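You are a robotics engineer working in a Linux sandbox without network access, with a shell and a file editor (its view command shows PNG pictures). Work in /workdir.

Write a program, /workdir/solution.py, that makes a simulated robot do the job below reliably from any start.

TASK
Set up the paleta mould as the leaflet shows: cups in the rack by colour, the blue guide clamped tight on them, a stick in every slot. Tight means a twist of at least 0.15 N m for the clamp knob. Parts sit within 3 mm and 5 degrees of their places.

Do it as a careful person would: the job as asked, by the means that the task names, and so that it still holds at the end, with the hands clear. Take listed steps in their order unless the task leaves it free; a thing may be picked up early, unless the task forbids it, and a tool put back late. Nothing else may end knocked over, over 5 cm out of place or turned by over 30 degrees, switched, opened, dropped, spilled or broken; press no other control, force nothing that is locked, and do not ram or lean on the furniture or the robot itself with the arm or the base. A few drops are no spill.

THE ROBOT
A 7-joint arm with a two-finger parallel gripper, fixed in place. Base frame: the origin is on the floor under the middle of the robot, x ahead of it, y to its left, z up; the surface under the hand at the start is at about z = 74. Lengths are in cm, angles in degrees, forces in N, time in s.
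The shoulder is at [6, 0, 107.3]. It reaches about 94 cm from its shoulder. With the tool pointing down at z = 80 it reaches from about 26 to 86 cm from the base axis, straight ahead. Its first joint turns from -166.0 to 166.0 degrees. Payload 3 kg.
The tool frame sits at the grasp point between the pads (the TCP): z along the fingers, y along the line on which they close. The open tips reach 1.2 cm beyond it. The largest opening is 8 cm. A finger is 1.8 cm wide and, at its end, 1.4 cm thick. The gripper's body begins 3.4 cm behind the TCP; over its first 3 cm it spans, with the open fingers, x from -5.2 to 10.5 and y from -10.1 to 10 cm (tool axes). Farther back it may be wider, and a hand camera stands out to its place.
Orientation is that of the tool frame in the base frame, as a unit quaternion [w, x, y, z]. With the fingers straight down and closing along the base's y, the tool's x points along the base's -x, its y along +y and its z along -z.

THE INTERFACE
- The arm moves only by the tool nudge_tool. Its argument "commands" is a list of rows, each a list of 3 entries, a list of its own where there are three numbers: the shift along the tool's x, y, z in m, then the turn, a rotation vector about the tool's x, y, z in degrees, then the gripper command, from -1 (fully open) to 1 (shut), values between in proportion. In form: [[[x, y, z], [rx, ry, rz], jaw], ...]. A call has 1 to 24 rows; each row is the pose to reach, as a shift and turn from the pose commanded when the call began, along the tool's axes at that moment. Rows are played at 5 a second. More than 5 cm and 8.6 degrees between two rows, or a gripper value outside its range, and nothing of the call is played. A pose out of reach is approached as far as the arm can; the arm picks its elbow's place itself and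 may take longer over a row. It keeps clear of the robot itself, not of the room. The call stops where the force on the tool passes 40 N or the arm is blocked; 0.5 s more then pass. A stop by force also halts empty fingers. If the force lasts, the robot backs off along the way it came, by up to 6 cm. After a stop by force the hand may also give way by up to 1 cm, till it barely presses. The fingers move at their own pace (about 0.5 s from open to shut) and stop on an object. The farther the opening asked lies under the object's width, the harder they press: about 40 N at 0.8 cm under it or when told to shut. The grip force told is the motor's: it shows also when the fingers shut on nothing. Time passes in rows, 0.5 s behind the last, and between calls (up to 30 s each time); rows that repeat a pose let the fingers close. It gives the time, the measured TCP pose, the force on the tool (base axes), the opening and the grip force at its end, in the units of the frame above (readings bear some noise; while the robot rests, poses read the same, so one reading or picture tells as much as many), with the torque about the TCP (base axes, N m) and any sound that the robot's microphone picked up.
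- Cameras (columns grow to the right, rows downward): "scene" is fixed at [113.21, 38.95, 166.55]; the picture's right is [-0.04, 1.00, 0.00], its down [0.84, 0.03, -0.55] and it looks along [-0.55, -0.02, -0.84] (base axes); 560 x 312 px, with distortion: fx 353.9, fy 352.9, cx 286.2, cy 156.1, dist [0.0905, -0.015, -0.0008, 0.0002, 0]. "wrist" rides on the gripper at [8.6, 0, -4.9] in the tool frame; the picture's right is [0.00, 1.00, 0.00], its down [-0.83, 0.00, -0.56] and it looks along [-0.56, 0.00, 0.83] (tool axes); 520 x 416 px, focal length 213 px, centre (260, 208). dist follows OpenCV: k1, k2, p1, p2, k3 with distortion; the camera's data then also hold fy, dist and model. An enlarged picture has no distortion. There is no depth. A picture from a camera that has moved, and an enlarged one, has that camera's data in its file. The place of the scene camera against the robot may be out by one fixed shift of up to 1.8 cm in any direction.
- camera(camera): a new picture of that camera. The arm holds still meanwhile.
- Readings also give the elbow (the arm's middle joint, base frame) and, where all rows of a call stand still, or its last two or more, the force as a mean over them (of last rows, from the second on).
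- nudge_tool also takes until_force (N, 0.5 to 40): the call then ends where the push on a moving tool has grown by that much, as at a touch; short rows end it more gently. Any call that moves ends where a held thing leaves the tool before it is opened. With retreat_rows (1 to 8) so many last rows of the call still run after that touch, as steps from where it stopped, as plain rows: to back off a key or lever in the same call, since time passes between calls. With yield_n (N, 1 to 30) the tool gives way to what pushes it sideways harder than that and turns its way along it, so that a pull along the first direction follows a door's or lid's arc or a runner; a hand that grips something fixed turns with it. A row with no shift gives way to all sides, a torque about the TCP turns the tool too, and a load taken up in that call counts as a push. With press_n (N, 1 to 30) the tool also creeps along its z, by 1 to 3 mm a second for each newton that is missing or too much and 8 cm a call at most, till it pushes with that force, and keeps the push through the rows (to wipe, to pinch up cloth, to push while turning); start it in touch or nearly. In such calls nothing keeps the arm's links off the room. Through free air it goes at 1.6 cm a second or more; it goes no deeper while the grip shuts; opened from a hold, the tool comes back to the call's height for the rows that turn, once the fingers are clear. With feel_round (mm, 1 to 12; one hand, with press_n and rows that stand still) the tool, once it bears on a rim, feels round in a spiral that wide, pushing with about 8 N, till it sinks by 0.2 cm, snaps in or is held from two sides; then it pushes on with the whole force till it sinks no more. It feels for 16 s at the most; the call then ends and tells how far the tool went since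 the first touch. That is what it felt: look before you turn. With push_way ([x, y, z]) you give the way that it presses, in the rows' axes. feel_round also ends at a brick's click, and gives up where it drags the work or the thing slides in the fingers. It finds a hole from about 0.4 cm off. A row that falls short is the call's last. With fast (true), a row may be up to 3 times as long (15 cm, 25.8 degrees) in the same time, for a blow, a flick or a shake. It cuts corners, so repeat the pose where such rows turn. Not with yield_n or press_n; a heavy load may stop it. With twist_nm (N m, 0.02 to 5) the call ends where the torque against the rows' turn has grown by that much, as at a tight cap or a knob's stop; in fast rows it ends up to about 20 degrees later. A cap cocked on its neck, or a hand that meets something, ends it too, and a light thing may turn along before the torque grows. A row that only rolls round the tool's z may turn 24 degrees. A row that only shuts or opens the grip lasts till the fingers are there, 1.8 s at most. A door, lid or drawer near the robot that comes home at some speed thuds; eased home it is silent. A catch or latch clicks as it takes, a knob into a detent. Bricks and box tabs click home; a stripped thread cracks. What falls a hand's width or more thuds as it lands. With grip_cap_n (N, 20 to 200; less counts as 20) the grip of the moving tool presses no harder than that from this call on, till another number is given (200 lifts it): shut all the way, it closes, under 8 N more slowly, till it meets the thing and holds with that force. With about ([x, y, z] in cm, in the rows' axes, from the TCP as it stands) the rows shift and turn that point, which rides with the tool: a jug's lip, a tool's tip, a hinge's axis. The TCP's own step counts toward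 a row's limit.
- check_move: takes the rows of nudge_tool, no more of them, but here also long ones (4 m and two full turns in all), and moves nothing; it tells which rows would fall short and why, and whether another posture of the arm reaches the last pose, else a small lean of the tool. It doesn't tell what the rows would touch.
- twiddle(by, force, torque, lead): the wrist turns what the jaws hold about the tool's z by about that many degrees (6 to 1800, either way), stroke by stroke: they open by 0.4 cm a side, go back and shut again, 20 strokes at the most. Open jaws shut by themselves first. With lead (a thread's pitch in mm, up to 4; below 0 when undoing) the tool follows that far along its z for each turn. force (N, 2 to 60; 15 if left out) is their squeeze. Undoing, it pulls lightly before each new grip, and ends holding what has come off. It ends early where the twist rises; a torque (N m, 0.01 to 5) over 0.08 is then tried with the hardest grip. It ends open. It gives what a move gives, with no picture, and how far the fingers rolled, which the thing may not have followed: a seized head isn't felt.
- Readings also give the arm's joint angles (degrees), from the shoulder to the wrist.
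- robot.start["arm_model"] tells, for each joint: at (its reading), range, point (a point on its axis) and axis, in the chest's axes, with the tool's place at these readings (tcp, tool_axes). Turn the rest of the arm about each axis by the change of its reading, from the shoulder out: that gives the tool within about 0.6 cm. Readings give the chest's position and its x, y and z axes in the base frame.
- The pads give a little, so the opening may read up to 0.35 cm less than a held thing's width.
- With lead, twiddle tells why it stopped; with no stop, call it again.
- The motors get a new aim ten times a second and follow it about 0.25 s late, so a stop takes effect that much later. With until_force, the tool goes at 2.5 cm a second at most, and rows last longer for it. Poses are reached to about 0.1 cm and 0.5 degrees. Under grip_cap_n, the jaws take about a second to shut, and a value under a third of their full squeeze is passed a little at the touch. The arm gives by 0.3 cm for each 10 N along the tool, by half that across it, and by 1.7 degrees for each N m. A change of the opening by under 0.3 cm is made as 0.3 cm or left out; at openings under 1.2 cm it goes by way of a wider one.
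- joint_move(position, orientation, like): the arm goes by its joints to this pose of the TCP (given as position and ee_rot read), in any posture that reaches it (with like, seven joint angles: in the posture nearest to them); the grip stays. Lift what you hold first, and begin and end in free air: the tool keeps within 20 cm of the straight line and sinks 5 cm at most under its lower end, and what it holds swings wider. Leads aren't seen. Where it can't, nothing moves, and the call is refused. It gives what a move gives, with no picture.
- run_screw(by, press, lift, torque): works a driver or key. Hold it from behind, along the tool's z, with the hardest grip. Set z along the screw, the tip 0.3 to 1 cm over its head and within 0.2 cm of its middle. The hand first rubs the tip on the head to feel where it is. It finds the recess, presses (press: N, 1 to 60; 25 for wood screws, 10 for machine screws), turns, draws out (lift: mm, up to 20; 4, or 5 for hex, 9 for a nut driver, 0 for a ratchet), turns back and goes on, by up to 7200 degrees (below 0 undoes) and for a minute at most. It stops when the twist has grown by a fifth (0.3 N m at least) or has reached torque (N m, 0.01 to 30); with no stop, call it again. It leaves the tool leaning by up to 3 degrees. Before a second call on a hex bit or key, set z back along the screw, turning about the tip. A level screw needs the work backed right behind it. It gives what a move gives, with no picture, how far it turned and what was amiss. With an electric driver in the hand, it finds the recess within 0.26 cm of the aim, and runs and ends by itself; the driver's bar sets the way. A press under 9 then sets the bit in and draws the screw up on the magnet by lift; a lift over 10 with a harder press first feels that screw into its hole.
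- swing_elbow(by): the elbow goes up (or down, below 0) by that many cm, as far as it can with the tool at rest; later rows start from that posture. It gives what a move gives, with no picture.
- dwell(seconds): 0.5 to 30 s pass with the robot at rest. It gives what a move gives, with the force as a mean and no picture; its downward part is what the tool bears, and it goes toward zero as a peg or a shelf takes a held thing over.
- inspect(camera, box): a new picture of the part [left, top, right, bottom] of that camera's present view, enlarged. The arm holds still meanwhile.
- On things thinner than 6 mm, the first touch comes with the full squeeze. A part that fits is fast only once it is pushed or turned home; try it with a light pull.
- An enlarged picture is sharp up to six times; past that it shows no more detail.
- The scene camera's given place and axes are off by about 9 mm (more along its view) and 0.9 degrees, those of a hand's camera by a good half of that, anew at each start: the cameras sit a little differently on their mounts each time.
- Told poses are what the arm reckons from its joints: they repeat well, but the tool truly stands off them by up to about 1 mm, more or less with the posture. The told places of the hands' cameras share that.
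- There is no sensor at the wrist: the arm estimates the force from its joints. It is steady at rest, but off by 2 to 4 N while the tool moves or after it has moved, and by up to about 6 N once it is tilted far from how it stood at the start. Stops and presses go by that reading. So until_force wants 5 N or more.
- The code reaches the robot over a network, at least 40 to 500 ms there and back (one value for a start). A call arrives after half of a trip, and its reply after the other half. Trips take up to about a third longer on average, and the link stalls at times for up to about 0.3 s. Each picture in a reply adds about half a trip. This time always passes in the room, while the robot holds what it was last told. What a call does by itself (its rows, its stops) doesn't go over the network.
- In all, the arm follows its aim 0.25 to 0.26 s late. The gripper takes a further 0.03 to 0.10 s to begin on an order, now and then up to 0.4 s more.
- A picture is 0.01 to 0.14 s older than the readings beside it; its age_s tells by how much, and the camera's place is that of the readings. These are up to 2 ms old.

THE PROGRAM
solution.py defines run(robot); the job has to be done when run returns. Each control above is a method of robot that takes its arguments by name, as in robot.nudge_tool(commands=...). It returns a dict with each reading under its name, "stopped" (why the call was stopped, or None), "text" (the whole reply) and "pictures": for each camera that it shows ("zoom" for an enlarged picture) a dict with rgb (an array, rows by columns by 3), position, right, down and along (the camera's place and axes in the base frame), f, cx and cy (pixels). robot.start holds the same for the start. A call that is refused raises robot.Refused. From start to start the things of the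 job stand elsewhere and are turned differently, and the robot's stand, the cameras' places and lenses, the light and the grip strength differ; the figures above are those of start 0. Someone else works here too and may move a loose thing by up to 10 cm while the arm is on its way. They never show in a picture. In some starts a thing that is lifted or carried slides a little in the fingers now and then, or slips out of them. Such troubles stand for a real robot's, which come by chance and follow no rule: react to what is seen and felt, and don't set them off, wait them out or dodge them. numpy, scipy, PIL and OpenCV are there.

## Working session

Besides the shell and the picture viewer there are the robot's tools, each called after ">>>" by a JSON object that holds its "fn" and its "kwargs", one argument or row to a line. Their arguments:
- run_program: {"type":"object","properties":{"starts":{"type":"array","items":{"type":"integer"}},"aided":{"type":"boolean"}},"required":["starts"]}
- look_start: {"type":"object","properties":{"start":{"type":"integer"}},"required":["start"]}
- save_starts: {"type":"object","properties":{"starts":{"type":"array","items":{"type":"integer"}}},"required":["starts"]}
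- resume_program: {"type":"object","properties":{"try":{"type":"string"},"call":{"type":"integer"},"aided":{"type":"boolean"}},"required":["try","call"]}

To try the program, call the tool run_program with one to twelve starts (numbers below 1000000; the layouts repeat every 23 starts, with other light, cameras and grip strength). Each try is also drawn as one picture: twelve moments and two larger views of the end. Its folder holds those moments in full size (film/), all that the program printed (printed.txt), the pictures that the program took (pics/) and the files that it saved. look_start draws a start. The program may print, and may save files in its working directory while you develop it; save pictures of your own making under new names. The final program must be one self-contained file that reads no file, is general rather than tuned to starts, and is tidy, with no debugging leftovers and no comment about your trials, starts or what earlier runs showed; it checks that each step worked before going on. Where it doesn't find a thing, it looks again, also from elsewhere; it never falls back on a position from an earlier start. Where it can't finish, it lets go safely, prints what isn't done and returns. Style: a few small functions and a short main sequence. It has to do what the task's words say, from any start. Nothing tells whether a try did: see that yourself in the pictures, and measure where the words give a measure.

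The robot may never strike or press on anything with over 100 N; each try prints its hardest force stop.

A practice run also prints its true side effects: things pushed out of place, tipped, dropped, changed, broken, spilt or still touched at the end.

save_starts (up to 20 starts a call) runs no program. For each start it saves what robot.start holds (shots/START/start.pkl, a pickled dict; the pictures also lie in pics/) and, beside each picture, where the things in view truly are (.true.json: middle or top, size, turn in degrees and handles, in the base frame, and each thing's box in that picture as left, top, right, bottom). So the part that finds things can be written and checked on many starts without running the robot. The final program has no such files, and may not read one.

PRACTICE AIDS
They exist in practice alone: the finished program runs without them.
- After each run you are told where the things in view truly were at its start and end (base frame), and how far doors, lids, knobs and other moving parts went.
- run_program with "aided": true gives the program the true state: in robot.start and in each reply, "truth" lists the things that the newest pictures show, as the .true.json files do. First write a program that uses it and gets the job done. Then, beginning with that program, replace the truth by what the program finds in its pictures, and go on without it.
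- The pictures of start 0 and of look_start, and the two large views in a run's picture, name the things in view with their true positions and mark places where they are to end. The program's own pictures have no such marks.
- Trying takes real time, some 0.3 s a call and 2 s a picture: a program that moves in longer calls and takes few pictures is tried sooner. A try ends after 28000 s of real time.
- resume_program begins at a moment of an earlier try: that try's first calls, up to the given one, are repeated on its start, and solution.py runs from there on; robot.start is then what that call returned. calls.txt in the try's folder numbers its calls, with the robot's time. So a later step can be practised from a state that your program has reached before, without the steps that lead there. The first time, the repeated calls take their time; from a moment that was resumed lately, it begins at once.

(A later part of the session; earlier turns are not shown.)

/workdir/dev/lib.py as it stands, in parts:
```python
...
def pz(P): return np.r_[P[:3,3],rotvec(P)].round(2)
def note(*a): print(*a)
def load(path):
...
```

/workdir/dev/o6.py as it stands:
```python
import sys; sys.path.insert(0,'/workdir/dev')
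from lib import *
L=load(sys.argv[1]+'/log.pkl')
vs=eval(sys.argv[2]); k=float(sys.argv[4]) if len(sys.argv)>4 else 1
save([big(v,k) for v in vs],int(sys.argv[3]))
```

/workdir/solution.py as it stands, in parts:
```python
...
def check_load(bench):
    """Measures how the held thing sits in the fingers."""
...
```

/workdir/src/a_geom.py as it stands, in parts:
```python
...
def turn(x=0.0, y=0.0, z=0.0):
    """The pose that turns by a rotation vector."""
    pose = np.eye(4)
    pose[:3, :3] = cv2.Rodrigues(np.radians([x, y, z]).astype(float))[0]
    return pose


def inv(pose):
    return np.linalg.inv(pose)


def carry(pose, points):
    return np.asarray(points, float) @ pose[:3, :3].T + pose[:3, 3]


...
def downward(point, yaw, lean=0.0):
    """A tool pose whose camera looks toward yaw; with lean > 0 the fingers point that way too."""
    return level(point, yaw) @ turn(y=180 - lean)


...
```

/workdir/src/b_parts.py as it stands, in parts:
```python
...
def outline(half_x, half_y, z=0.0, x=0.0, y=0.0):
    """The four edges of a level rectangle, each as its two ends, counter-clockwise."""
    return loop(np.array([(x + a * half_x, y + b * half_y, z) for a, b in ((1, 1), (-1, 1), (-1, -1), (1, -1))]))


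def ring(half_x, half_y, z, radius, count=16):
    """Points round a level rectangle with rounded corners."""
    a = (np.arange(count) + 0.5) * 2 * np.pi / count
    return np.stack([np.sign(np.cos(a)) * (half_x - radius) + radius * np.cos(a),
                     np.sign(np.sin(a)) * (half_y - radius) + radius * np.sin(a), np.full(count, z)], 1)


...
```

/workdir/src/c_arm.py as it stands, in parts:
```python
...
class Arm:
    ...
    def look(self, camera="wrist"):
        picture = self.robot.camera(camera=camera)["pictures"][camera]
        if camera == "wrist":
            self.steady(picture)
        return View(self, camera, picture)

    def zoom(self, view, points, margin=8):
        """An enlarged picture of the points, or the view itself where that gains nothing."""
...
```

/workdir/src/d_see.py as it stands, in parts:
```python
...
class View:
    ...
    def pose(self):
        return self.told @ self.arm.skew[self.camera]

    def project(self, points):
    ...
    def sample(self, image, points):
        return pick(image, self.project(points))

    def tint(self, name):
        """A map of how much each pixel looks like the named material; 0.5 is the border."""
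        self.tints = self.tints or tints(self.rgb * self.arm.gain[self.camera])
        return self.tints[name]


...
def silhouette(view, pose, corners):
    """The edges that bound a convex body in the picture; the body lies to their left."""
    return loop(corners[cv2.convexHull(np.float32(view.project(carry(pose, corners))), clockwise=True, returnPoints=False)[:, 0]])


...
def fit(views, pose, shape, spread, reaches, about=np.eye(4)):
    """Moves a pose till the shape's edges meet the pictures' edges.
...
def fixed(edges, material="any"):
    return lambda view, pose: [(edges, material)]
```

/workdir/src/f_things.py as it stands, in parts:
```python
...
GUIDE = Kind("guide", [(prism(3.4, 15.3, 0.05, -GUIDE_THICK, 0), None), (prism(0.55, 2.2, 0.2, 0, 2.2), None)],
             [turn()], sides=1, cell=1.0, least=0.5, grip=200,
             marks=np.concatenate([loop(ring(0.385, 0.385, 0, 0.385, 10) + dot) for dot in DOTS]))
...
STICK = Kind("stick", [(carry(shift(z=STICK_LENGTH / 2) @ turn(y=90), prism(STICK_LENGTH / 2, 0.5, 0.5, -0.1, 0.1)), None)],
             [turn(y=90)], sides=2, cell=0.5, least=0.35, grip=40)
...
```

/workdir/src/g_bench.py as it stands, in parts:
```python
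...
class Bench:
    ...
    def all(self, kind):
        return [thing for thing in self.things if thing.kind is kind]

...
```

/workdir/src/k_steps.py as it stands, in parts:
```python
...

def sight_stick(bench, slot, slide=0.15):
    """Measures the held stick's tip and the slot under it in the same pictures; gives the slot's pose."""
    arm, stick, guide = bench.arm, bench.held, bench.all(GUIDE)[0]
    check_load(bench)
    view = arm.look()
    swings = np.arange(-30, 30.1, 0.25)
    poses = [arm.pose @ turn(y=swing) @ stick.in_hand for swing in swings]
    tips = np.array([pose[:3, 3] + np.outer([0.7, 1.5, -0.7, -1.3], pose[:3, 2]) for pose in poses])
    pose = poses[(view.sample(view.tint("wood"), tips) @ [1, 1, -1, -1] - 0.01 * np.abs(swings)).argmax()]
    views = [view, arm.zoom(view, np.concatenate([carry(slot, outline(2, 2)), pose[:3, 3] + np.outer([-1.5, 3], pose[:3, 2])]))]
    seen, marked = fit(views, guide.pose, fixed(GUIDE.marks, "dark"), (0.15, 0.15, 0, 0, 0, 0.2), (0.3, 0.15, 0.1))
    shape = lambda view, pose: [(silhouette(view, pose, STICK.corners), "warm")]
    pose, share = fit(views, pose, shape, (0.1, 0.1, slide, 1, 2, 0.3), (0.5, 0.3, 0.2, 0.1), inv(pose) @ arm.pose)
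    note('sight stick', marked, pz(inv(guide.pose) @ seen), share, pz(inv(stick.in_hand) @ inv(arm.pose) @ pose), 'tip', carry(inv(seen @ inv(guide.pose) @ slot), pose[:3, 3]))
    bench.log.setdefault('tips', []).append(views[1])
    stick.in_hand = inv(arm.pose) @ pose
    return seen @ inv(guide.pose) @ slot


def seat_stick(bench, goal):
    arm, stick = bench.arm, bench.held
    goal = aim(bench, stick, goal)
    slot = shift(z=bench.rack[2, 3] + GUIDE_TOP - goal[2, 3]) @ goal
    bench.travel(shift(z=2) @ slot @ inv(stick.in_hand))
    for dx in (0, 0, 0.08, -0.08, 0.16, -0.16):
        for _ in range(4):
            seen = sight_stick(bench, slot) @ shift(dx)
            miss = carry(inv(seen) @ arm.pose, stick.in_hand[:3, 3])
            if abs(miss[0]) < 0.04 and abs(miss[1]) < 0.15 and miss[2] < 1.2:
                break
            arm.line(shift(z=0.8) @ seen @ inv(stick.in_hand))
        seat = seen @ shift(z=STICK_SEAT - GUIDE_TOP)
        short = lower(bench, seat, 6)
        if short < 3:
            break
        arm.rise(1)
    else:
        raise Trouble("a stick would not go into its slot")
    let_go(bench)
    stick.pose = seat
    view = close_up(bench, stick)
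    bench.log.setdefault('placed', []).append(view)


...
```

>>> {"fn": "resume_program", "kwargs": {
  "try": "014_start1",
  "call": 241
}}

```text
start 1: the program ran to its end; ended at 754 s after 101 calls; force stops 0; side effects: pm stick1 is still touched; picture: runs/017_start1/film.png
truly, at the start (base frame, cm): red paleta cup middle [60.7, -22.5, 79.6], turned -31.0 degrees; paleta stick middle [62.3, 27.5, 80.9], turned 90.0 degrees; red paleta cup middle [73.0, -34.9, 79.6], turned -136.0 degrees; paleta stick middle [56.3, 27.5, 80.9], turned 90.0 degrees; yellow paleta cup middle [49.6, -17.8, 79.6], turned -135.0 degrees; paleta stick middle [62.3, 31.7, 80.9], turned 90.0 degrees; yellow paleta cup middle [67.9, -17.8, 79.6], turned 161.0 degrees; paleta stick middle [56.3, 31.7, 80.9], turned 90.0 degrees; green paleta cup middle [74.1, -22.7, 79.6], turned 99.0 degrees; paleta stick middle [62.3, 35.9, 80.9], turned 90.0 degrees; green paleta cup middle [54.6, -29.5, 79.6], turned -178.0 degrees; paleta stick middle [56.3, 35.9, 80.9], turned 90.0 degrees; purple paleta cup middle [60.5, -15.5, 79.6], turned 90.0 degrees; paleta stick middle [62.3, 40.1, 80.9], turned 90.0 degrees; purple paleta cup middle [60.4, -32.4, 79.6], turned 90.0 degrees; paleta stick middle [56.3, 40.1, 80.9], turned 90.0 degrees
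truly, at the end (base frame, cm): red paleta cup middle [54.2, -5.4, 80.1], turned 90.0 degrees; paleta stick middle [62.3, 27.5, 80.9], turned 90.0 degrees; red paleta cup middle [59.4, -5.4, 80.1], turned -90.0 degrees; paleta stick middle [54.4, -5.4, 93.1], turned 90.0 degrees; yellow paleta cup middle [54.2, 0.8, 80.1], turned -90.0 degrees; paleta stick middle [62.3, 31.7, 80.9], turned 90.0 degrees; yellow paleta cup middle [59.4, 0.8, 80.1], turned -90.0 degrees; paleta stick middle [56.3, 31.7, 80.9], turned 90.0 degrees; green paleta cup middle [59.5, 7.0, 80.1], turned 90.0 degrees; paleta stick middle [62.3, 35.9, 80.9], turned 90.0 degrees; green paleta cup middle [54.2, 7.0, 80.1], turned -90.0 degrees; paleta stick middle [56.3, 35.9, 80.9], turned 90.0 degrees; purple paleta cup middle [59.5, 13.2, 80.1], turned 89.0 degrees; paleta stick middle [62.3, 40.1, 80.9], turned 90.0 degrees; paleta stick middle [56.3, 40.1, 80.9], turned 90.0 degrees; stick guide middle [56.8, 3.9, 86.1], turned 90.0 degrees
EXC ValueError('all the input arrays must have same number of dimensions, but the array at index 0 has 3 dimension(s) and the array at index 1 has 2 dimen
```

```bash
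cd /workdir && cat runs/017_start1/out.txt | cut -c1-220 | head -60 && python3 - <<'E'
s=open('src/k_steps.py').read()
s=s.replace("np.concatenate([carry(slot, outline(2, 2)), pose[:3, 3] + np.outer([-1.5, 3], pose[:3, 2])])","np.concatenate([carry(slot, ring(2, 2, 0, 0)), carry(pose, [-1.5 * Z, 3 * Z])])")
open('src/k_steps.py','w').write(s)
E
python3 dev/o6.py runs/017_start1 "L['knobs']" 3 0.8
```

```text
[251] seek knob 0.9 [21.88  7.39  0.02  0.    0.    0.13] [0.58 0.65 0.57 0.65 0.69 0.67 0.68 0.74 0.73 0.9  0.77 0.69 0.69 0.39]
[251] plan knob 0.58 [21.88  7.39  0.02  0.    0.    0.13] hold [ -0.     0.     1.65   0.   180.     0.  ] 2.8 stop [  0.   -14.2   10.75   0.     0.    -0.  ]
[255] hover knob 0.9 [-0.01  0.05  0.    0.    0.    1.82]
[258] grip 2.67 [-0.01 -0.04  0.02  0.25 -0.05 -0.13]
[261] load knob 0.97 0.51 [ 0.02  0.    0.01 -0.44  0.69 -0.02] 2.67
[264] load knob 0.74 0.45 [-0.04 -0.02  0.02 -0.45  0.99 -0.02] 2.67
[266] lower True [-0.01  0.04 -0.05 -0.06  0.04 -0.05] [-0.3 -0.4  0.1]
[271] twiddle None 1040.0 [  -0.02    0.07    2.06 -167.34  -66.18   -0.54] [ 41.7  22.9 -51.4 132.4  31.   36.6 118.8]
[273] knob height 0.44 0.33
[274] twiddle None 1080.0 [ -0.16   0.02   1.76 167.57  65.28  -0.51] [ 42.9  24.2 -52.6 132.2  32.1  37.3 118.8]
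[276] knob height 0.17 0.38
[277] twiddle the twist at the wrist rose to the torque asked for 63.0 [ -0.12   0.01   1.78  60.95 169.11  -0.13] [ 20.8  16.7 -31.1 133.6  15.5  32.8  32.4]
[279] knob height 0.04 0.23
[289] seek knob 0.89 [21.72 16.61 -0.01  0.    0.    2.16] [0.68 0.65 0.65 0.71 0.65 0.68 0.74 0.74 0.89 0.79 0.75 0.79 0.81 0.37]
[289] plan knob 0.64 [21.72 16.61 -0.01  0.    0.    2.16] hold [ -0.     0.     1.65   0.   180.     0.  ] 2.8 stop [ 0.   14.2  10.75  0.    0.   -0.  ]
[293] hover knob 0.88 [-0.02 -0.05  0.    0.    0.   -0.05]
[296] grip 2.75 [-0.03  0.05  0.06 -0.    0.   -0.19]
[299] load knob 0.93 0.5 [ 0.05  0.02  0.09 -0.49  0.54  0.01] 2.75
[302] load knob 0.95 0.49 [ 0.01 -0.02 -0.03 -0.12 -0.35 -0.01] 2.73
[304] lower True [-0.07 -0.   -0.12  0.14 -0.03 -0.31] [-0.1 -1.   1.7]
[309] twiddle None 1040.0 [ -0.01   0.04   2.02 166.68  66.65   0.26] [ 70.3  26.2 -49.8 128.   32.1  38.6 119.1]
[311] knob height 0.42 0.45
[312] twiddle None 900.0 [  -0.06    0.03    1.8  -167.45  -64.71    0.26] [ 70.3  26.9 -50.1 127.5  33.6  39.8 119. ]
[314] knob height 0.18 0.43
[315] twiddle the twist at the wrist rose to the torque asked for 264.0 [   0.02    0.09    1.8    13.59 -179.16   -0.25] [ 31.3  17.5 -11.4 129.    6.4  34.3  -8.6]
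[317] knob height 0.03 0.41
[318] CHECKPOINT knobs
[331] stick 0.67 [ 0.02  0.12 -0.01 -0.   -1.76  0.09]
[331] stick 0.7 [ 0.02  0.12 -0.04  0.02 -1.69  0.46]
[331] stick 0.62 [ 0.02  0.11 -0.01 -0.05 -1.77  0.06]
[331] stick 0.64 [ 0.02  0.12 -0.03 -0.02 -1.72  0.37]
[331] stick 0.72 [ 0.01  0.12 -0.02  0.04 -1.67 -0.13]
[331] stick 0.62 [ 0.    0.12 -0.03 -0.01 -1.66  0.19]
[331] stick 0.7 [ 0.    0.12 -0.01  0.03 -1.68 -0.33]
[331] stick 0.7 [ 0.01  0.11 -0.02 -0.03 -1.68  0.27]
[331] CHECKPOINT sticks
[331] plan stick 0.26 [-0.49 23.5  -0.01 -0.01 -1.76  0.07] hold [   0.      0.     11.1  -127.28  127.28    0.  ] 0.2 stop [-2.6 -9.3  0.9  0.   0.  -0. ]
[337] grip 0.16 [-0.05 -0.06  0.05  0.02 -0.17 -0.27]
[342] Traceback (most recent call last):
  File "solution.py", line 1467, in debug_run
    job(bench)
    ~~~^^^^^^^
  File "solution.py", line 1507, in job
    set_sticks(bench)
    ~~~~~~~~~~^^^^^^^
  File "solution.py", line 1431, in set_sticks
    install(bench, stick, bench.rack @ shift(x, y, STICK_SEAT), seat_stick)
    ~~~~~~~^^^^^^^^^^^^^^^^^^^^^^^^^^^^^^^^^^^^^^^^^^^^^^^^^^^^^^^^^^^^^^^^
  File "solution.py", line 1257, in install
    seat(bench, goal)
    ~~~~^^^^^^^^^^^^^
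  File "solution.py", line 1409, in seat_stick
    seen = sight_stick(bench, slot) @ shift(dx)
           ~~~~~~~~~~~^^^^^^^^^^^^^
  File "solution.py", line 1392, in sight_stick
    views = [view, arm.zoom(view, np.concatenate([carry(slot, outline(2, 2)), pose[:3, 3] + np.outer([-1.5, 3], pose[:3, 2])]))]
                                  ~~~~~~~~~~~~~~^^^^^^^^^^^^^^^^^^^^^^^^^^^^^^^^^^^^^^^^^^^^^^^^^^^^^^^^^^^^^^^^^^^^^^^^^^^^^^
ValueError: all the input arrays must have same number of dimensions, but the array at index 0 has 3 dimension(s) and the array at index 1 has 2 dimension(s)
```

View /workdir/v/a.png

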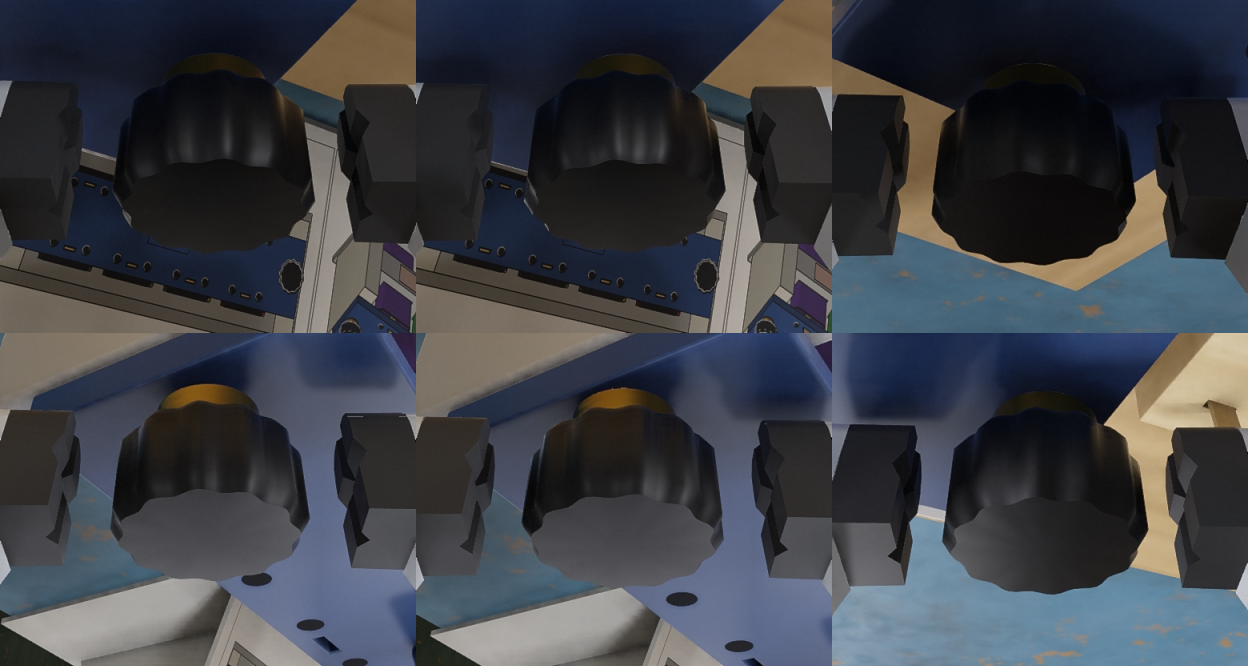

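```bash
cd /workdir && dev/mk t7 runs/017_start1/knobs.cp
```

```text
call 318
```

>>> {"fn": "resume_program", "kwargs": {
  "try": "017_start1",
  "call": 318
}}

```text
start 1: the program ran to its end; ended at 837 s after 131 calls; force stops 0; side effects: none; picture: runs/018_start1/film.png
truly, at the start (base frame, cm): red paleta cup middle [60.7, -22.5, 79.6], turned -31.0 degrees; paleta stick middle [62.3, 27.5, 80.9], turned 90.0 degrees; red paleta cup middle [73.0, -34.9, 79.6], turned -136.0 degrees; paleta stick middle [56.3, 27.5, 80.9], turned 90.0 degrees; yellow paleta cup middle [49.6, -17.8, 79.6], turned -135.0 degrees; paleta stick middle [62.3, 31.7, 80.9], turned 90.0 degrees; yellow paleta cup middle [67.9, -17.8, 79.6], turned 161.0 degrees; paleta stick middle [56.3, 31.7, 80.9], turned 90.0 degrees; green paleta cup middle [74.1, -22.7, 79.6], turned 99.0 degrees; paleta stick middle [62.3, 35.9, 80.9], turned 90.0 degrees; green paleta cup middle [54.6, -29.5, 79.6], turned -178.0 degrees; paleta stick middle [56.3, 35.9, 80.9], turned 90.0 degrees; purple paleta cup middle [60.5, -15.5, 79.6], turned 90.0 degrees; paleta stick middle [62.3, 40.1, 80.9], turned 90.0 degrees; purple paleta cup middle [60.4, -32.4, 79.6], turned 90.0 degrees; paleta stick middle [56.3, 40.1, 80.9], turned 90.0 degrees
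truly, at the end (base frame, cm): paleta stick middle [62.3, 27.5, 80.9], turned 90.0 degrees; red paleta cup middle [59.4, -5.4, 80.1], turned -90.0 degrees; paleta stick middle [31.6, 51.1, 74.1], turned 57.0 degrees; paleta stick middle [62.3, 31.7, 80.9], turned 90.0 degrees; yellow paleta cup middle [59.4, 0.8, 80.1], turned -90.0 degrees; paleta stick middle [56.3, 31.7, 80.9], turned 90.0 degrees; green paleta cup middle [59.5, 7.0, 80.1], turned 90.0 degrees; paleta stick middle [62.3, 35.9, 80.9], turned 90.0 degrees; paleta stick middle [56.3, 35.9, 80.9], turned 90.0 degrees; purple paleta cup middle [59.5, 13.2, 80.1], turned 89.0 degrees; paleta stick middle [62.3, 40.1, 80.9], turned 90.0 degrees; paleta stick middle [56.3, 40.1, 80.9], turned 90.0 degrees; stick guide middle [56.8, 3.9, 86.1], turned 90.0 degrees; clamp knob middle [56.9, 18.2, 86.4], turned 91.0 degrees; clamp knob middle [56.9, -10.2, 86.4], turned -75.0 degrees
EXC ValueError('operands could not be broadcast together with shapes (28,28,28) (28,28,28,3) ')
```

```bash
cd /workdir && cat runs/018_start1/out.txt | cut -c1-200 | sed -n '10,200p' | grep -v '^    ' | head -70; python3 dev/o6.py runs/018_start1 "L['tips'][:12]" 4 0.8
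```

```text
[331] plan stick 0.26 [-0.5  23.48  0.   -0.01 -1.76  0.03] hold [   0.      0.     11.1  -127.28  127.28    0.  ] 0.2 stop [-2.6 -9.3  0.9  0.   0.  -0. ]
[336] grip 0.16 [-0.    0.02 -0.01  0.02 -0.17  0.  ]
[342] sight stick 0.91 [-0.2  -0.09  0.    0.    0.   -0.04] 0.71 [-0.02  2.06  0.19 10.8   0.34 -0.04] tip [0.06 2.15 2.11]
[345] sight stick 0.92 [-0.21 -0.1   0.    0.    0.    0.  ] 0.61 [ 0.02 -0.99  0.04 -5.05 -0.12 -0.01] tip [ 0.09 -0.97  0.92]
[348] sight stick 0.93 [-0.23 -0.09  0.    0.    0.   -0.02] 0.66 [-0.01  0.74  0.02  3.88  0.06 -0.07] tip [-0.01  0.7   0.77]
[351] sight stick 0.93 [-0.22 -0.07  0.    0.    0.   -0.  ] 0.62 [-0.01  0.36 -0.01  1.98  0.05 -0.09] tip [0.05 0.39 0.84]
[354] lower True [ 1.81 -0.07 -8.87  0.13  0.07  0.11] [-0.1  1.   0.4]
[357] sight stick 0.88 [-0.24 -0.07  0.    0.    0.   -0.02] 0.68 [  0.03  -2.23   0.24 -11.57  -0.16  -0.06] tip [-0.01 -2.25  1.14]
[360] sight stick 0.91 [-0.21 -0.07  0.    0.    0.   -0.02] 0.7 [-0.04  2.42  0.25 12.64  0.22 -0.06] tip [0.04 2.46 1.03]
[363] sight stick 0.89 [-0.22 -0.09  0.    0.    0.   -0.02] 0.68 [  0.05  -2.42   0.28 -12.62  -0.23  -0.02] tip [ 0.1  -2.43  1.08]
[366] sight stick 0.9 [-0.2  -0.07  0.    0.    0.   -0.04] 0.69 [-0.05  2.43  0.25 12.71  0.26 -0.06] tip [-0.11  2.35  1.04]
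[369] lower True [ 1.91 -0.12 -8.77 -0.12 -0.26  0.08] [-0.7 -0.3  0.5]
[372] sight stick 0.86 [-0.19 -0.09  0.    0.    0.   -0.03] 0.68 [  0.05  -2.44   0.28 -12.63  -0.28  -0.06] tip [ 0.02 -2.32  1.06]
[375] sight stick 0.92 [-0.19 -0.09  0.    0.    0.   -0.02] 0.7 [-0.06  2.5   0.26 13.03  0.29 -0.05] tip [0.06 2.36 1.09]
[378] sight stick 0.94 [-0.21 -0.08  0.    0.    0.   -0.02] 0.69 [  0.06  -2.48   0.31 -12.97  -0.32  -0.02] tip [ 0.22 -2.4   1.12]
[381] sight stick 0.92 [-0.21 -0.09  0.    0.    0.   -0.04] 0.68 [-0.06  2.62  0.27 13.7   0.37 -0.07] tip [-0.07  2.56  1.06]
[384] lower True [ 2.17 -0.06 -8.61  0.17  0.08 -0.02] [-3.7 -0.8  4.8]
[387] sight stick 0.92 [-0.21 -0.11  0.    0.    0.   -0.03] 0.72 [  0.05  -2.7    0.35 -13.97  -0.32  -0.03] tip [ 0.1  -2.75  0.98]
[390] sight stick 0.92 [-0.19 -0.09  0.    0.    0.   -0.04] 0.69 [-0.06  2.49  0.25 12.95  0.37 -0.05] tip [-0.09  2.44  1.11]
[393] sight stick 0.87 [-0.21 -0.09  0.    0.    0.   -0.02] 0.64 [ 0.03 -1.05  0.06 -5.39 -0.18 -0.03] tip [-0.11 -0.97  0.85]
[396] sight stick 0.88 [-0.21 -0.08  0.    0.    0.   -0.03] 0.66 [-0.02  0.72  0.01  3.75  0.14 -0.04] tip [-0.09  0.63  0.8 ]
[399] lower True [ 1.78 -0.09 -8.76 -0.26 -0.12 -0.07] [-1.1  0.1  1. ]
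[402] sight stick 0.97 [-0.18 -0.07  0.    0.    0.   -0.01] 0.61 [  0.06  -2.19   0.24 -11.3   -0.34  -0.03] tip [-0.18 -2.17  0.97]
[405] sight stick 0.95 [-0.2  -0.08  0.    0.    0.    0.  ] 0.69 [-0.03  0.52  0.    2.65  0.19  0.07] tip [0.23 0.49 0.77]
[408] sight stick 0.92 [-0.21 -0.1   0.    0.    0.    0.02] 0.65 [ 0.02 -0.72  0.05 -3.83 -0.02  0.02] tip [ 0.13 -0.7   0.85]
[411] sight stick 0.94 [-0.21 -0.08  0.    0.    0.   -0.03] 0.68 [-0.06  2.74  0.29 14.26  0.19  0.05] tip [0.16 2.72 1.12]
[414] lower True [ 1.96 -0.09 -8.58  0.11  0.13  0.05] [-0.2  0.   0.3]
[417] sight stick 0.9 [-0.21 -0.09  0.    0.    0.   -0.03] 0.69 [  0.06  -2.57   0.32 -13.25  -0.34  -0.01] tip [ 0.2  -2.59  1.  ]
[420] sight stick 0.94 [-0.19 -0.07  0.    0.    0.   -0.05] 0.68 [-0.04  2.07  0.16 10.67  0.31 -0.03] tip [-0.2   2.01  0.93]
[423] sight stick 0.86 [-0.2  -0.09  0.    0.    0.   -0.02] 0.64 [ 0.01 -0.86  0.05 -4.4  -0.1  -0.02] tip [-0.11 -0.84  0.79]
[426] sight stick 0.95 [-0.19 -0.08  0.    0.    0.   -0.03] 0.66 [ 0.    0.68  0.01  3.52 -0.05  0.01] tip [-0.2   0.65  0.84]
[429] lower True [ 1.44 -0.04 -8.78  0.12  0.    0.01] [-0.7 -1.4  3.2]
[430] TROUBLE a stick would not go into its slot [  -3.03   -9.16   22.01  123.23 -121.78   10.78] 0.16
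[435] lower False [ 0.01 -0.03  0.07 -0.26 -0.01  0.41] [-0.9  0.2  1. ]
[449] Traceback (most recent call last):
  File "solution.py", line 1467, in debug_run
  File "solution.py", line 1507, in job
  File "solution.py", line 1431, in set_sticks
  File "solution.py", line 1249, in install
  File "solution.py", line 980, in locate
  File "solution.py", line 960, in seek
  File "solution.py", line 765, in search
  File "solution.py", line 724, in evidence
ValueError: operands could not be broadcast together with shapes (28,28,28) (28,28,28,3) 
```

View /workdir/v/a.png

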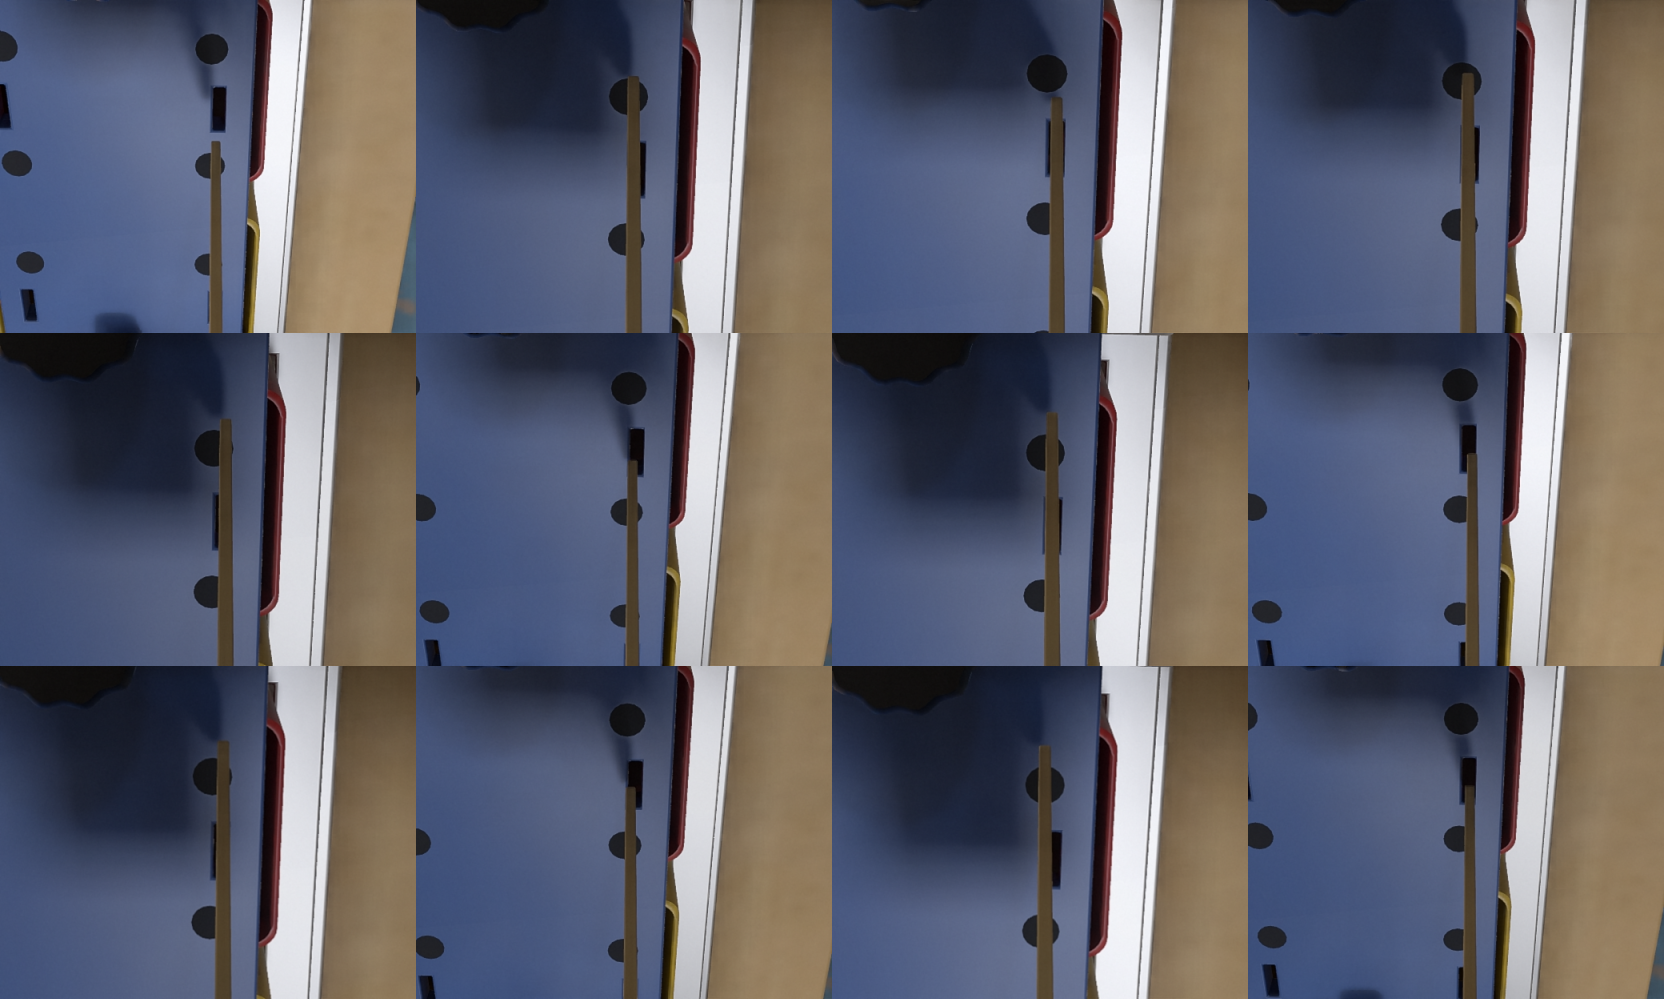

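```bash
cd /workdir && cat > dev/o12.py <<'E'
import sys; sys.path.insert(0,'/workdir/dev')
from lib import *
L=load('runs/018_start1/log.pkl')
ih=inv(downward((0,0,11.1),90))
for v in L['tips'][:14]:
    p=v.tool@ih
    pts=carry(p,np.outer(np.arange(-2,3.1,.5),Z))
    print(v.sample(v.tint('warm'),pts), v.sample(np.float32(v.rgb),pts)[-1])
    swings = np.arange(-30, 30.1, 0.25)
    poses = np.array([v.tool @ turn(y=s) @ ih for s in swings])
    line = v.sample(v.tint('wood'), poses[:,:3,3]+.1*poses[:,:3,2])
    print('   ',''.join(str(int(x*9.9)) for x in line[::2]))
E
python3 dev/o12.py
```

```text
[ 0.22 -0.22 -0.22  0.25  0.3   0.31  0.32  0.33  0.33  0.35  0.35] [83.47 67.57 45.47]
    9999999999999999999999999999999999999999999999999999999999999999000000000000000000000000000000000000000000000000000000000
[-0.17 -0.17 -0.16  0.3   0.33  0.35  0.36  0.34  0.34  0.35  0.35] [74.46 61.24 40.24]
    9999999999999999999999999999999999999999999999999999999999999999200000000000000000000000000000000000000000000000000000000
[0.02 0.04 0.01 0.3  0.32 0.33 0.33 0.34 0.35 0.35 0.35] [77.45 61.92 41.91]
    9999999999999999999999999999999999999999999999999999999999999999400000000000000000000000000000000000000000000000000000000
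[-0.18 -0.17 -0.14  0.31  0.33  0.36  0.35  0.35  0.35  0.35  0.35] [76.16 60.98 41.19]
    9999999999999999999999999999999999999999999999999999999999999999900000000000000000000000000000000000000000000000000000000
[-0.21 -0.2  -0.19  0.32  0.33  0.35  0.35  0.35  0.34  0.35  0.34] [71.38 57.68 38.81]
    9999999999999999999999999999999999999999999999999999999999999999900000000000000000000000000000000000000000000000000000000
[0.15 0.18 0.22 0.29 0.32 0.33 0.33 0.33 0.34 0.35 0.34] [73.99 60.89 40.11]
    9999999999999999999999999999999999999999999999999999999999999999900000000000000000000000000000000000000000000000000000000
[-0.22 -0.22 -0.2   0.33  0.34  0.36  0.36  0.35  0.36  0.37  0.37] [74.6  59.16 38.47]
    9999999999999999999999999999999999999999999999999999999999999999900000000000000000000000000000000000000000000000000000000
[-0.16  0.2   0.21  0.28  0.31  0.32  0.32  0.33  0.34  0.34  0.34] [77.33 63.27 42.3 ]
    9999999999999999999999999999999999999999999999999999999999999999900000000000000000000000000000000000000000000000000000000
[-0.23 -0.22 -0.19  0.32  0.34  0.36  0.36  0.35  0.35  0.36  0.36] [71.11 57.12 37.12]
    9999999999999999999999999999999999999999999999999999999999999999900000000000000000000000000000000000000000000000000000000
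[-0.19  0.18  0.19  0.31  0.32  0.34  0.33  0.33  0.34  0.35  0.35] [72.18 57.93 38.93]
    9999999999999999999999999999999999999999999999999999999999999999900000000000000000000000000000000000000000000000000000000
[-0.24 -0.23 -0.21  0.33  0.34  0.35  0.35  0.36  0.36  0.37  0.36] [77.31 62.   41.21]
    9999999999999999999999999999999999999999999999999999999999999999900000000000000000000000000000000000000000000000000000000
[-0.2   0.21  0.2   0.29  0.31  0.32  0.32  0.32  0.34  0.35  0.34] [74.   60.28 41.  ]
    9999999999999999999999999999999999999999999999999999999999999999900000000000000000000000000000000000000000000000000000000
[-0.28 -0.29 -0.24  0.35  0.35  0.37  0.36  0.36  0.36  0.37  0.36] [71.5 57.  37. ]
    9999999999999999999999999999999999999999999999999999999999999999990000000000000000000000000000000000000000000000000000000
[0.26 0.22 0.28 0.33 0.32 0.34 0.33 0.34 0.34 0.35 0.34] [79.47 64.41 43.41]
    9999999999999999999999999999999999999999999999999999999999999999990000000000000000000000000000000000000000000000000000000
```

```bash
cd /workdir && python3 - <<'E'
s=open('src/k_steps.py').read()
a=s.index('def sight_stick('); b=s.index('def seat_stick(')
s=s[:a]+'''def find_tip(view, in_hand, slide):
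    """The held stick's pose, by where its wood ends against the guide; slide is how far it may have slid lengthwise."""
    pose = view.tool @ in_hand
    end = carry(in_hand, STICK.corners[view.project(carry(pose, STICK.corners))[:, 1].argmin()]) * (1, 0, 1)
    swings = np.arange(-30, 30.1, 0.25)
    wood = view.sample(view.tint("wood"), np.array([carry(view.tool @ turn(y=swing), end) for swing in swings]))
    drop = np.correlate(np.pad(wood, 16, "edge"), np.r_[np.full(16, 1 / 16), 0, np.full(6, -1 / 6), np.zeros(10)])
    pose = view.tool @ turn(y=swings[(drop - 0.01 * np.abs(swings)).argmax()]) @ in_hand
    return fit([view], pose, lambda view, pose: [(silhouette(view, pose, STICK.corners), "warm")],
               (0.1, 0.1, slide, 1, 1, 0.3), (0.3, 0.2, 0.12, 0.08), inv(pose) @ view.tool)


def sight_stick(bench, slot, slide=0.1):
    """Measures the held stick's tip and the slot under it in the same picture; gives the slot's pose."""
    arm, stick, guide = bench.arm, bench.held, bench.all(GUIDE)[0]
    check_load(bench)
    view = arm.look()
    view = arm.zoom(view, np.concatenate([carry(slot, ring(3, 3, 0, 0)), carry(arm.pose @ stick.in_hand, [-4 * Z, 5 * Z])]))
    seen, marked = fit([view], guide.pose, fixed(GUIDE.marks, "dark"), (0.15, 0.15, 0, 0, 0, 0.1), (0.3, 0.15, 0.1))
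    pose, share = find_tip(view, stick.in_hand, slide)
    note('sight stick', marked, pz(inv(guide.pose) @ seen), share, pz(inv(stick.in_hand) @ inv(arm.pose) @ pose), 'tip', carry(inv(seen @ inv(guide.pose) @ slot), pose[:3, 3]))
    bench.log.setdefault('tips', []).append(view)
    stick.in_hand = inv(arm.pose) @ pose
    return seen @ inv(guide.pose) @ slot


'''+s[b:]
open('src/k_steps.py','w').write(s)
E
cat > dev/o12.py <<'E'
import sys; sys.path.insert(0,'/workdir/dev')
from lib import *
L=load('runs/018_start1/log.pkl')
ih=inv(downward((0,0,11.1),90))
for v in L['tips'][:14]:
    out=[]
    for sw in (0,8,-8):
        p,sh=find_tip(v,turn(y=sw)@ih,.1); out+=[carry(inv(v.tool),p[:3,3]),round(sh,2)]
    print(*out)
E
python3 dev/o12.py; dev/mk t7 runs/017_start1/knobs.cp
```

```text
[ 0.   -0.01 11.11] 0.77 [ 0.01 -0.01 11.1 ] 0.77 [ 0.   -0.01 11.11] 0.77
[ 0.02 -0.01 11.11] 0.65 [ 0.03 -0.01 11.1 ] 0.65 [ 0.02 -0.01 11.11] 0.65
[ 0.04 -0.02 11.1 ] 0.78 [ 0.04 -0.02 11.1 ] 0.78 [ 0.04 -0.02 11.1 ] 0.78
[ 0.05 -0.01 11.1 ] 0.67 [ 0.05 -0.01 11.1 ] 0.67 [ 0.05 -0.01 11.1 ] 0.67
[ 0.07  0.   11.1 ] 0.73 [ 0.07  0.   11.1 ] 0.73 [ 0.07  0.   11.1 ] 0.73
[ 0.08  0.01 11.1 ] 0.76 [ 0.08  0.01 11.1 ] 0.76 [ 0.08  0.01 11.1 ] 0.76
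[ 0.07 -0.01 11.1 ] 0.73 [ 0.08 -0.01 11.1 ] 0.73 [ 0.07 -0.01 11.1 ] 0.73
[ 0.08 -0.02 11.1 ] 0.7 [ 0.08 -0.02 11.1 ] 0.7 [ 0.08 -0.02 11.1 ] 0.7
[ 0.1  0.  11.1] 0.75 [ 0.1  0.  11.1] 0.75 [ 0.1  0.  11.1] 0.75
[ 0.13  0.01 11.11] 0.72 [ 0.13  0.01 11.11] 0.72 [ 0.13  0.01 11.11] 0.72
[ 0.09 -0.01 11.1 ] 0.66 [ 0.09 -0.01 11.1 ] 0.66 [ 0.09 -0.01 11.1 ] 0.66
[ 0.06 -0.01 11.1 ] 0.76 [ 0.11 -0.01 11.1 ] 0.77 [ 0.06 -0.01 11.1 ] 0.76
[ 0.19  0.01 11.1 ] 0.78 [ 0.19  0.01 11.1 ] 0.78 [ 0.19  0.01 11.1 ] 0.78
[ 0.23 -0.   11.11] 0.76 [ 0.23 -0.   11.11] 0.76 [ 0.23 -0.   11.11] 0.76
call 318
```

>>> {"fn": "resume_program", "kwargs": {
  "try": "017_start1",
  "call": 318
}}

```text
start 1: the program ran to its end; ended at 985 s after 227 calls; force stops 0; side effects: none; picture: runs/019_start1/film.png
truly, at the start (base frame, cm): red paleta cup middle [60.7, -22.5, 79.6], turned -31.0 degrees; paleta stick middle [62.3, 27.5, 80.9], turned 90.0 degrees; red paleta cup middle [73.0, -34.9, 79.6], turned -136.0 degrees; paleta stick middle [56.3, 27.5, 80.9], turned 90.0 degrees; yellow paleta cup middle [49.6, -17.8, 79.6], turned -135.0 degrees; paleta stick middle [62.3, 31.7, 80.9], turned 90.0 degrees; yellow paleta cup middle [67.9, -17.8, 79.6], turned 161.0 degrees; paleta stick middle [56.3, 31.7, 80.9], turned 90.0 degrees; green paleta cup middle [74.1, -22.7, 79.6], turned 99.0 degrees; paleta stick middle [62.3, 35.9, 80.9], turned 90.0 degrees; green paleta cup middle [54.6, -29.5, 79.6], turned -178.0 degrees; paleta stick middle [56.3, 35.9, 80.9], turned 90.0 degrees; purple paleta cup middle [60.5, -15.5, 79.6], turned 90.0 degrees; paleta stick middle [62.3, 40.1, 80.9], turned 90.0 degrees; purple paleta cup middle [60.4, -32.4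, 79.6], turned 90.0 degrees; paleta stick middle [56.3, 40.1, 80.9], turned 90.0 degrees
truly, at the end (base frame, cm): red paleta cup middle [59.4, -5.3, 80.1], turned -90.0 degrees; yellow paleta cup middle [54.2, 0.8, 80.1], turned -90.0 degrees; paleta stick middle [59.4, 0.8, 81.8], turned 90.0 degrees; yellow paleta cup middle [59.4, 0.8, 80.1], turned -90.0 degrees; paleta stick middle [54.2, 0.8, 81.8], turned 90.0 degrees; green paleta cup middle [59.5, 7.1, 80.1], turned 90.0 degrees; paleta stick middle [59.4, 7.0, 81.8], turned 90.0 degrees; green paleta cup middle [54.2, 7.0, 80.1], turned -90.0 degrees; paleta stick middle [54.2, 6.9, 81.8], turned 90.0 degrees; purple paleta cup middle [59.4, 13.2, 80.1], turned 89.0 degrees; paleta stick middle [59.3, 13.1, 81.8], turned 90.0 degrees; purple paleta cup middle [54.2, 13.3, 80.1], turned -90.0 degrees; paleta stick middle [54.2, 13.1, 81.8], turned 90.0 degrees; stick guide middle [56.8, 3.9, 86.1], turned 90.0 degrees; clamp knob middle [56.9, 18.2, 86.4], turned 91.0 degrees; clamp knob middle [56.8, -10.2, 86.4], turned -75.0 degrees
```

```bash
cd /workdir && cat runs/019_start1/out.txt | cut -c1-170 | sed -n '10,200p' | grep -v '^    ' | grep -v plan | head -70; python3 dev/o6.py runs/019_start1 "L['placed']" 4 0.8
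```

```text
[337] grip 0.16 [ 0.02  0.01  0.01 -0.12  0.1  -0.03]
[343] sight stick 0.93 [-0.21 -0.09  0.    0.    0.   -0.02] 0.69 [-0.01  0.04 -0.    0.22  0.17  0.06] tip [0.15 0.13 2.03]
[346] sight stick 0.87 [-0.19 -0.1   0.    0.    0.   -0.02] 0.73 [ 0.02 -0.02 -0.   -0.14 -0.02  0.08] tip [0.02 0.01 0.8 ]
[349] lower False [-0.05 -0.01  0.01  0.18  0.08  0.22] [-1.2 -0.1  5.2]
[358] grip 0.16 [ 0.01 -0.01  0.04 -0.08 -0.4  -0.09]
[365] sight stick 0.89 [-0.23 -0.08  0.    0.    0.   -0.02] 0.8 [ 0.01 -0.02 -0.01 -0.07  0.04  0.05] tip [ 0.19 -0.02  1.98]
[368] sight stick 0.91 [-0.21 -0.07  0.    0.    0.   -0.02] 0.69 [ 0.01  0.01  0.   -0.02 -0.    0.09] tip [-0.05  0.    0.77]
[371] sight stick 0.91 [-0.21 -0.09  0.    0.    0.   -0.02] 0.75 [-0.   -0.02  0.   -0.14  0.03 -0.  ] tip [-0.01  0.03  0.77]
[374] lower False [ 0.03  0.    0.05  0.26 -0.26 -0.18] [0.9 0.5 4. ]
[383] grip 0.16 [-0.07 -0.04 -0.06 -0.    0.01  0.05]
[390] sight stick 0.96 [-0.21 -0.08  0.    0.    0.   -0.02] 0.58 [ 0.   -0.08 -0.   -0.45  0.05  0.06] tip [0.21 0.08 1.98]
[393] sight stick 0.89 [-0.2  -0.1   0.    0.    0.   -0.03] 0.65 [ 0.02 -0.03 -0.   -0.18 -0.12  0.04] tip [-0.07 -0.07  0.82]
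[396] sight stick 0.91 [-0.18 -0.1   0.    0.    0.   -0.02] 0.66 [-0.01 -0.01 -0.   -0.05  0.08  0.04] tip [ 0.   -0.01  0.84]
[399] lower False [-0.03 -0.09 -0.05 -0.01 -0.13 -0.03] [-1.7  1.8  7.8]
[409] grip 0.16 [-0.03  0.05  0.02  0.24 -0.01  0.24]
[415] sight stick 0.93 [-0.24 -0.06  0.    0.    0.   -0.01] 0.74 [ 0.    0.01 -0.    0.03  0.06  0.07] tip [0.24 0.08 2.01]
[418] sight stick 0.88 [-0.2  -0.06  0.    0.    0.   -0.01] 0.65 [ 0.01 -0.02 -0.   -0.13 -0.1   0.06] tip [-0.06  0.01  0.74]
[421] sight stick 0.91 [-0.22 -0.1   0.    0.    0.   -0.01] 0.74 [-0.01 -0.05 -0.01 -0.21  0.15  0.  ] tip [ 0.01 -0.11  0.83]
[424] lower False [ 0.04  0.01  0.07  0.22 -0.18  0.16] [ 0.9 -0.8  2. ]
[433] grip 0.16 [ 0.05 -0.03 -0.03  0.09  0.22  0.32]
[440] sight stick 0.93 [-0.2  -0.09  0.    0.    0.   -0.01] 0.72 [-0.    0.09 -0.01  0.47  0.04  0.04] tip [0.17 0.09 2.  ]
[443] sight stick 0.91 [-0.2  -0.1   0.    0.    0.   -0.02] 0.71 [-0.01 -0.04 -0.01 -0.15  0.11  0.05] tip [0.01 0.   0.82]
[446] lower False [ 0.01  0.01  0.01 -0.15  0.    0.03] [ 0.7 -1.9  3.7]
[455] grip 0.16 [ 0.   -0.04 -0.01 -0.17 -0.15 -0.32]
[461] sight stick 0.89 [-0.22 -0.1   0.    0.    0.   -0.01] 0.74 [ 0.01  0.   -0.    0.01  0.03  0.03] tip [0.14 0.11 1.99]
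[464] sight stick 0.91 [-0.21 -0.07  0.    0.    0.   -0.01] 0.73 [ 0.01 -0.06 -0.01 -0.24 -0.03  0.  ] tip [-0.02 -0.09  0.84]
[466] lower True [-0.02 -0.03 -9.22 -0.25 -0.17  0.09] [-1.7 -1.6  1.5]
[469] sight stick 0.9 [-0.21 -0.08  0.    0.    0.   -0.  ] 0.64 [-0.02  0.04 -0.    0.22  0.09  0.03] tip [-0.14  0.09  1.02]
[472] sight stick 0.91 [-0.21 -0.09  0.    0.    0.   -0.  ] 0.65 [ 0.01 -0.01 -0.   -0.04 -0.04  0.02] tip [-0.07  0.01  0.82]
[475] sight stick 0.86 [-0.21 -0.08  0.    0.    0.   -0.  ] 0.7 [-0.    0.01  0.    0.03  0.03 -0.02] tip [0.07 0.02 0.8 ]
[478] sight stick 0.91 [-0.21 -0.06  0.    0.    0.   -0.  ] 0.71 [-0.   -0.03 -0.   -0.11  0.    0.01] tip [ 0.   -0.08  0.82]
[481] lower False [ 0.03 -0.03  0.05  0.07  0.14  0.05] [-0.9  1.   1.5]
[490] grip 0.16 [ 0.01 -0.    0.01  0.04  0.29 -0.1 ]
[497] sight stick 0.95 [-0.2  -0.09  0.    0.    0.    0.  ] 0.6 [-0.01  0.09  0.    0.49  0.05 -0.02] tip [0.17 0.21 1.94]
[500] sight stick 0.94 [-0.18 -0.08  0.    0.    0.   -0.  ] 0.8 [ 0.02 -0.04 -0.   -0.15 -0.09 -0.01] tip [-0.03 -0.04  0.85]
[502] lower True [ 0.08  0.08 -9.22 -0.12 -0.02  0.17] [-0.8 -0.4  3.2]
[505] sight stick 0.92 [-0.17 -0.09  0.    0.    0.   -0.  ] 0.77 [-0.01 -0.01 -0.   -0.04  0.1   0.  ] tip [-0.15 -0.04  1.02]
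[508] sight stick 0.91 [-0.18 -0.07  0.    0.    0.   -0.  ] 0.8 [-0.01 -0.02 -0.   -0.07  0.03 -0.01] tip [-0.01 -0.08  0.82]
[511] lower False [ 0.03  0.04  0.04  0.39 -0.24  0.17] [ 1.7 -0.9  3.4]
[521] grip 0.16 [ 0.01  0.06 -0.07  0.29  0.    0.26]
[527] sight stick 0.97 [-0.19 -0.1   0.    0.    0.    0.  ] 0.69 [ 0.02 -0.05  0.   -0.23 -0.01 -0.04] tip [ 0.28 -0.05  1.97]
[530] sight stick 0.93 [-0.18 -0.09  0.    0.    0.    0.01] 0.73 [ 0.   -0.02  0.   -0.06 -0.02 -0.05] tip [-0.06  0.03  0.82]
[533] sight stick 0.92 [-0.21 -0.08  0.    0.    0.    0.01] 0.74 [-0.01  0.    0.    0.01  0.03 -0.04] tip [-0.05  0.04  0.83]
[536] sight stick 0.93 [-0.18 -0.08  0.    0.    0.    0.01] 0.75 [ 0.   -0.03  0.   -0.11  0.01 -0.05] tip [ 0.06 -0.12  0.78]
[540] lower False [ 0.   -0.01 -0.03 -0.01  0.07 -0.15] [-1.  -1.5  5.4]
[545] END cpu 4.98
```

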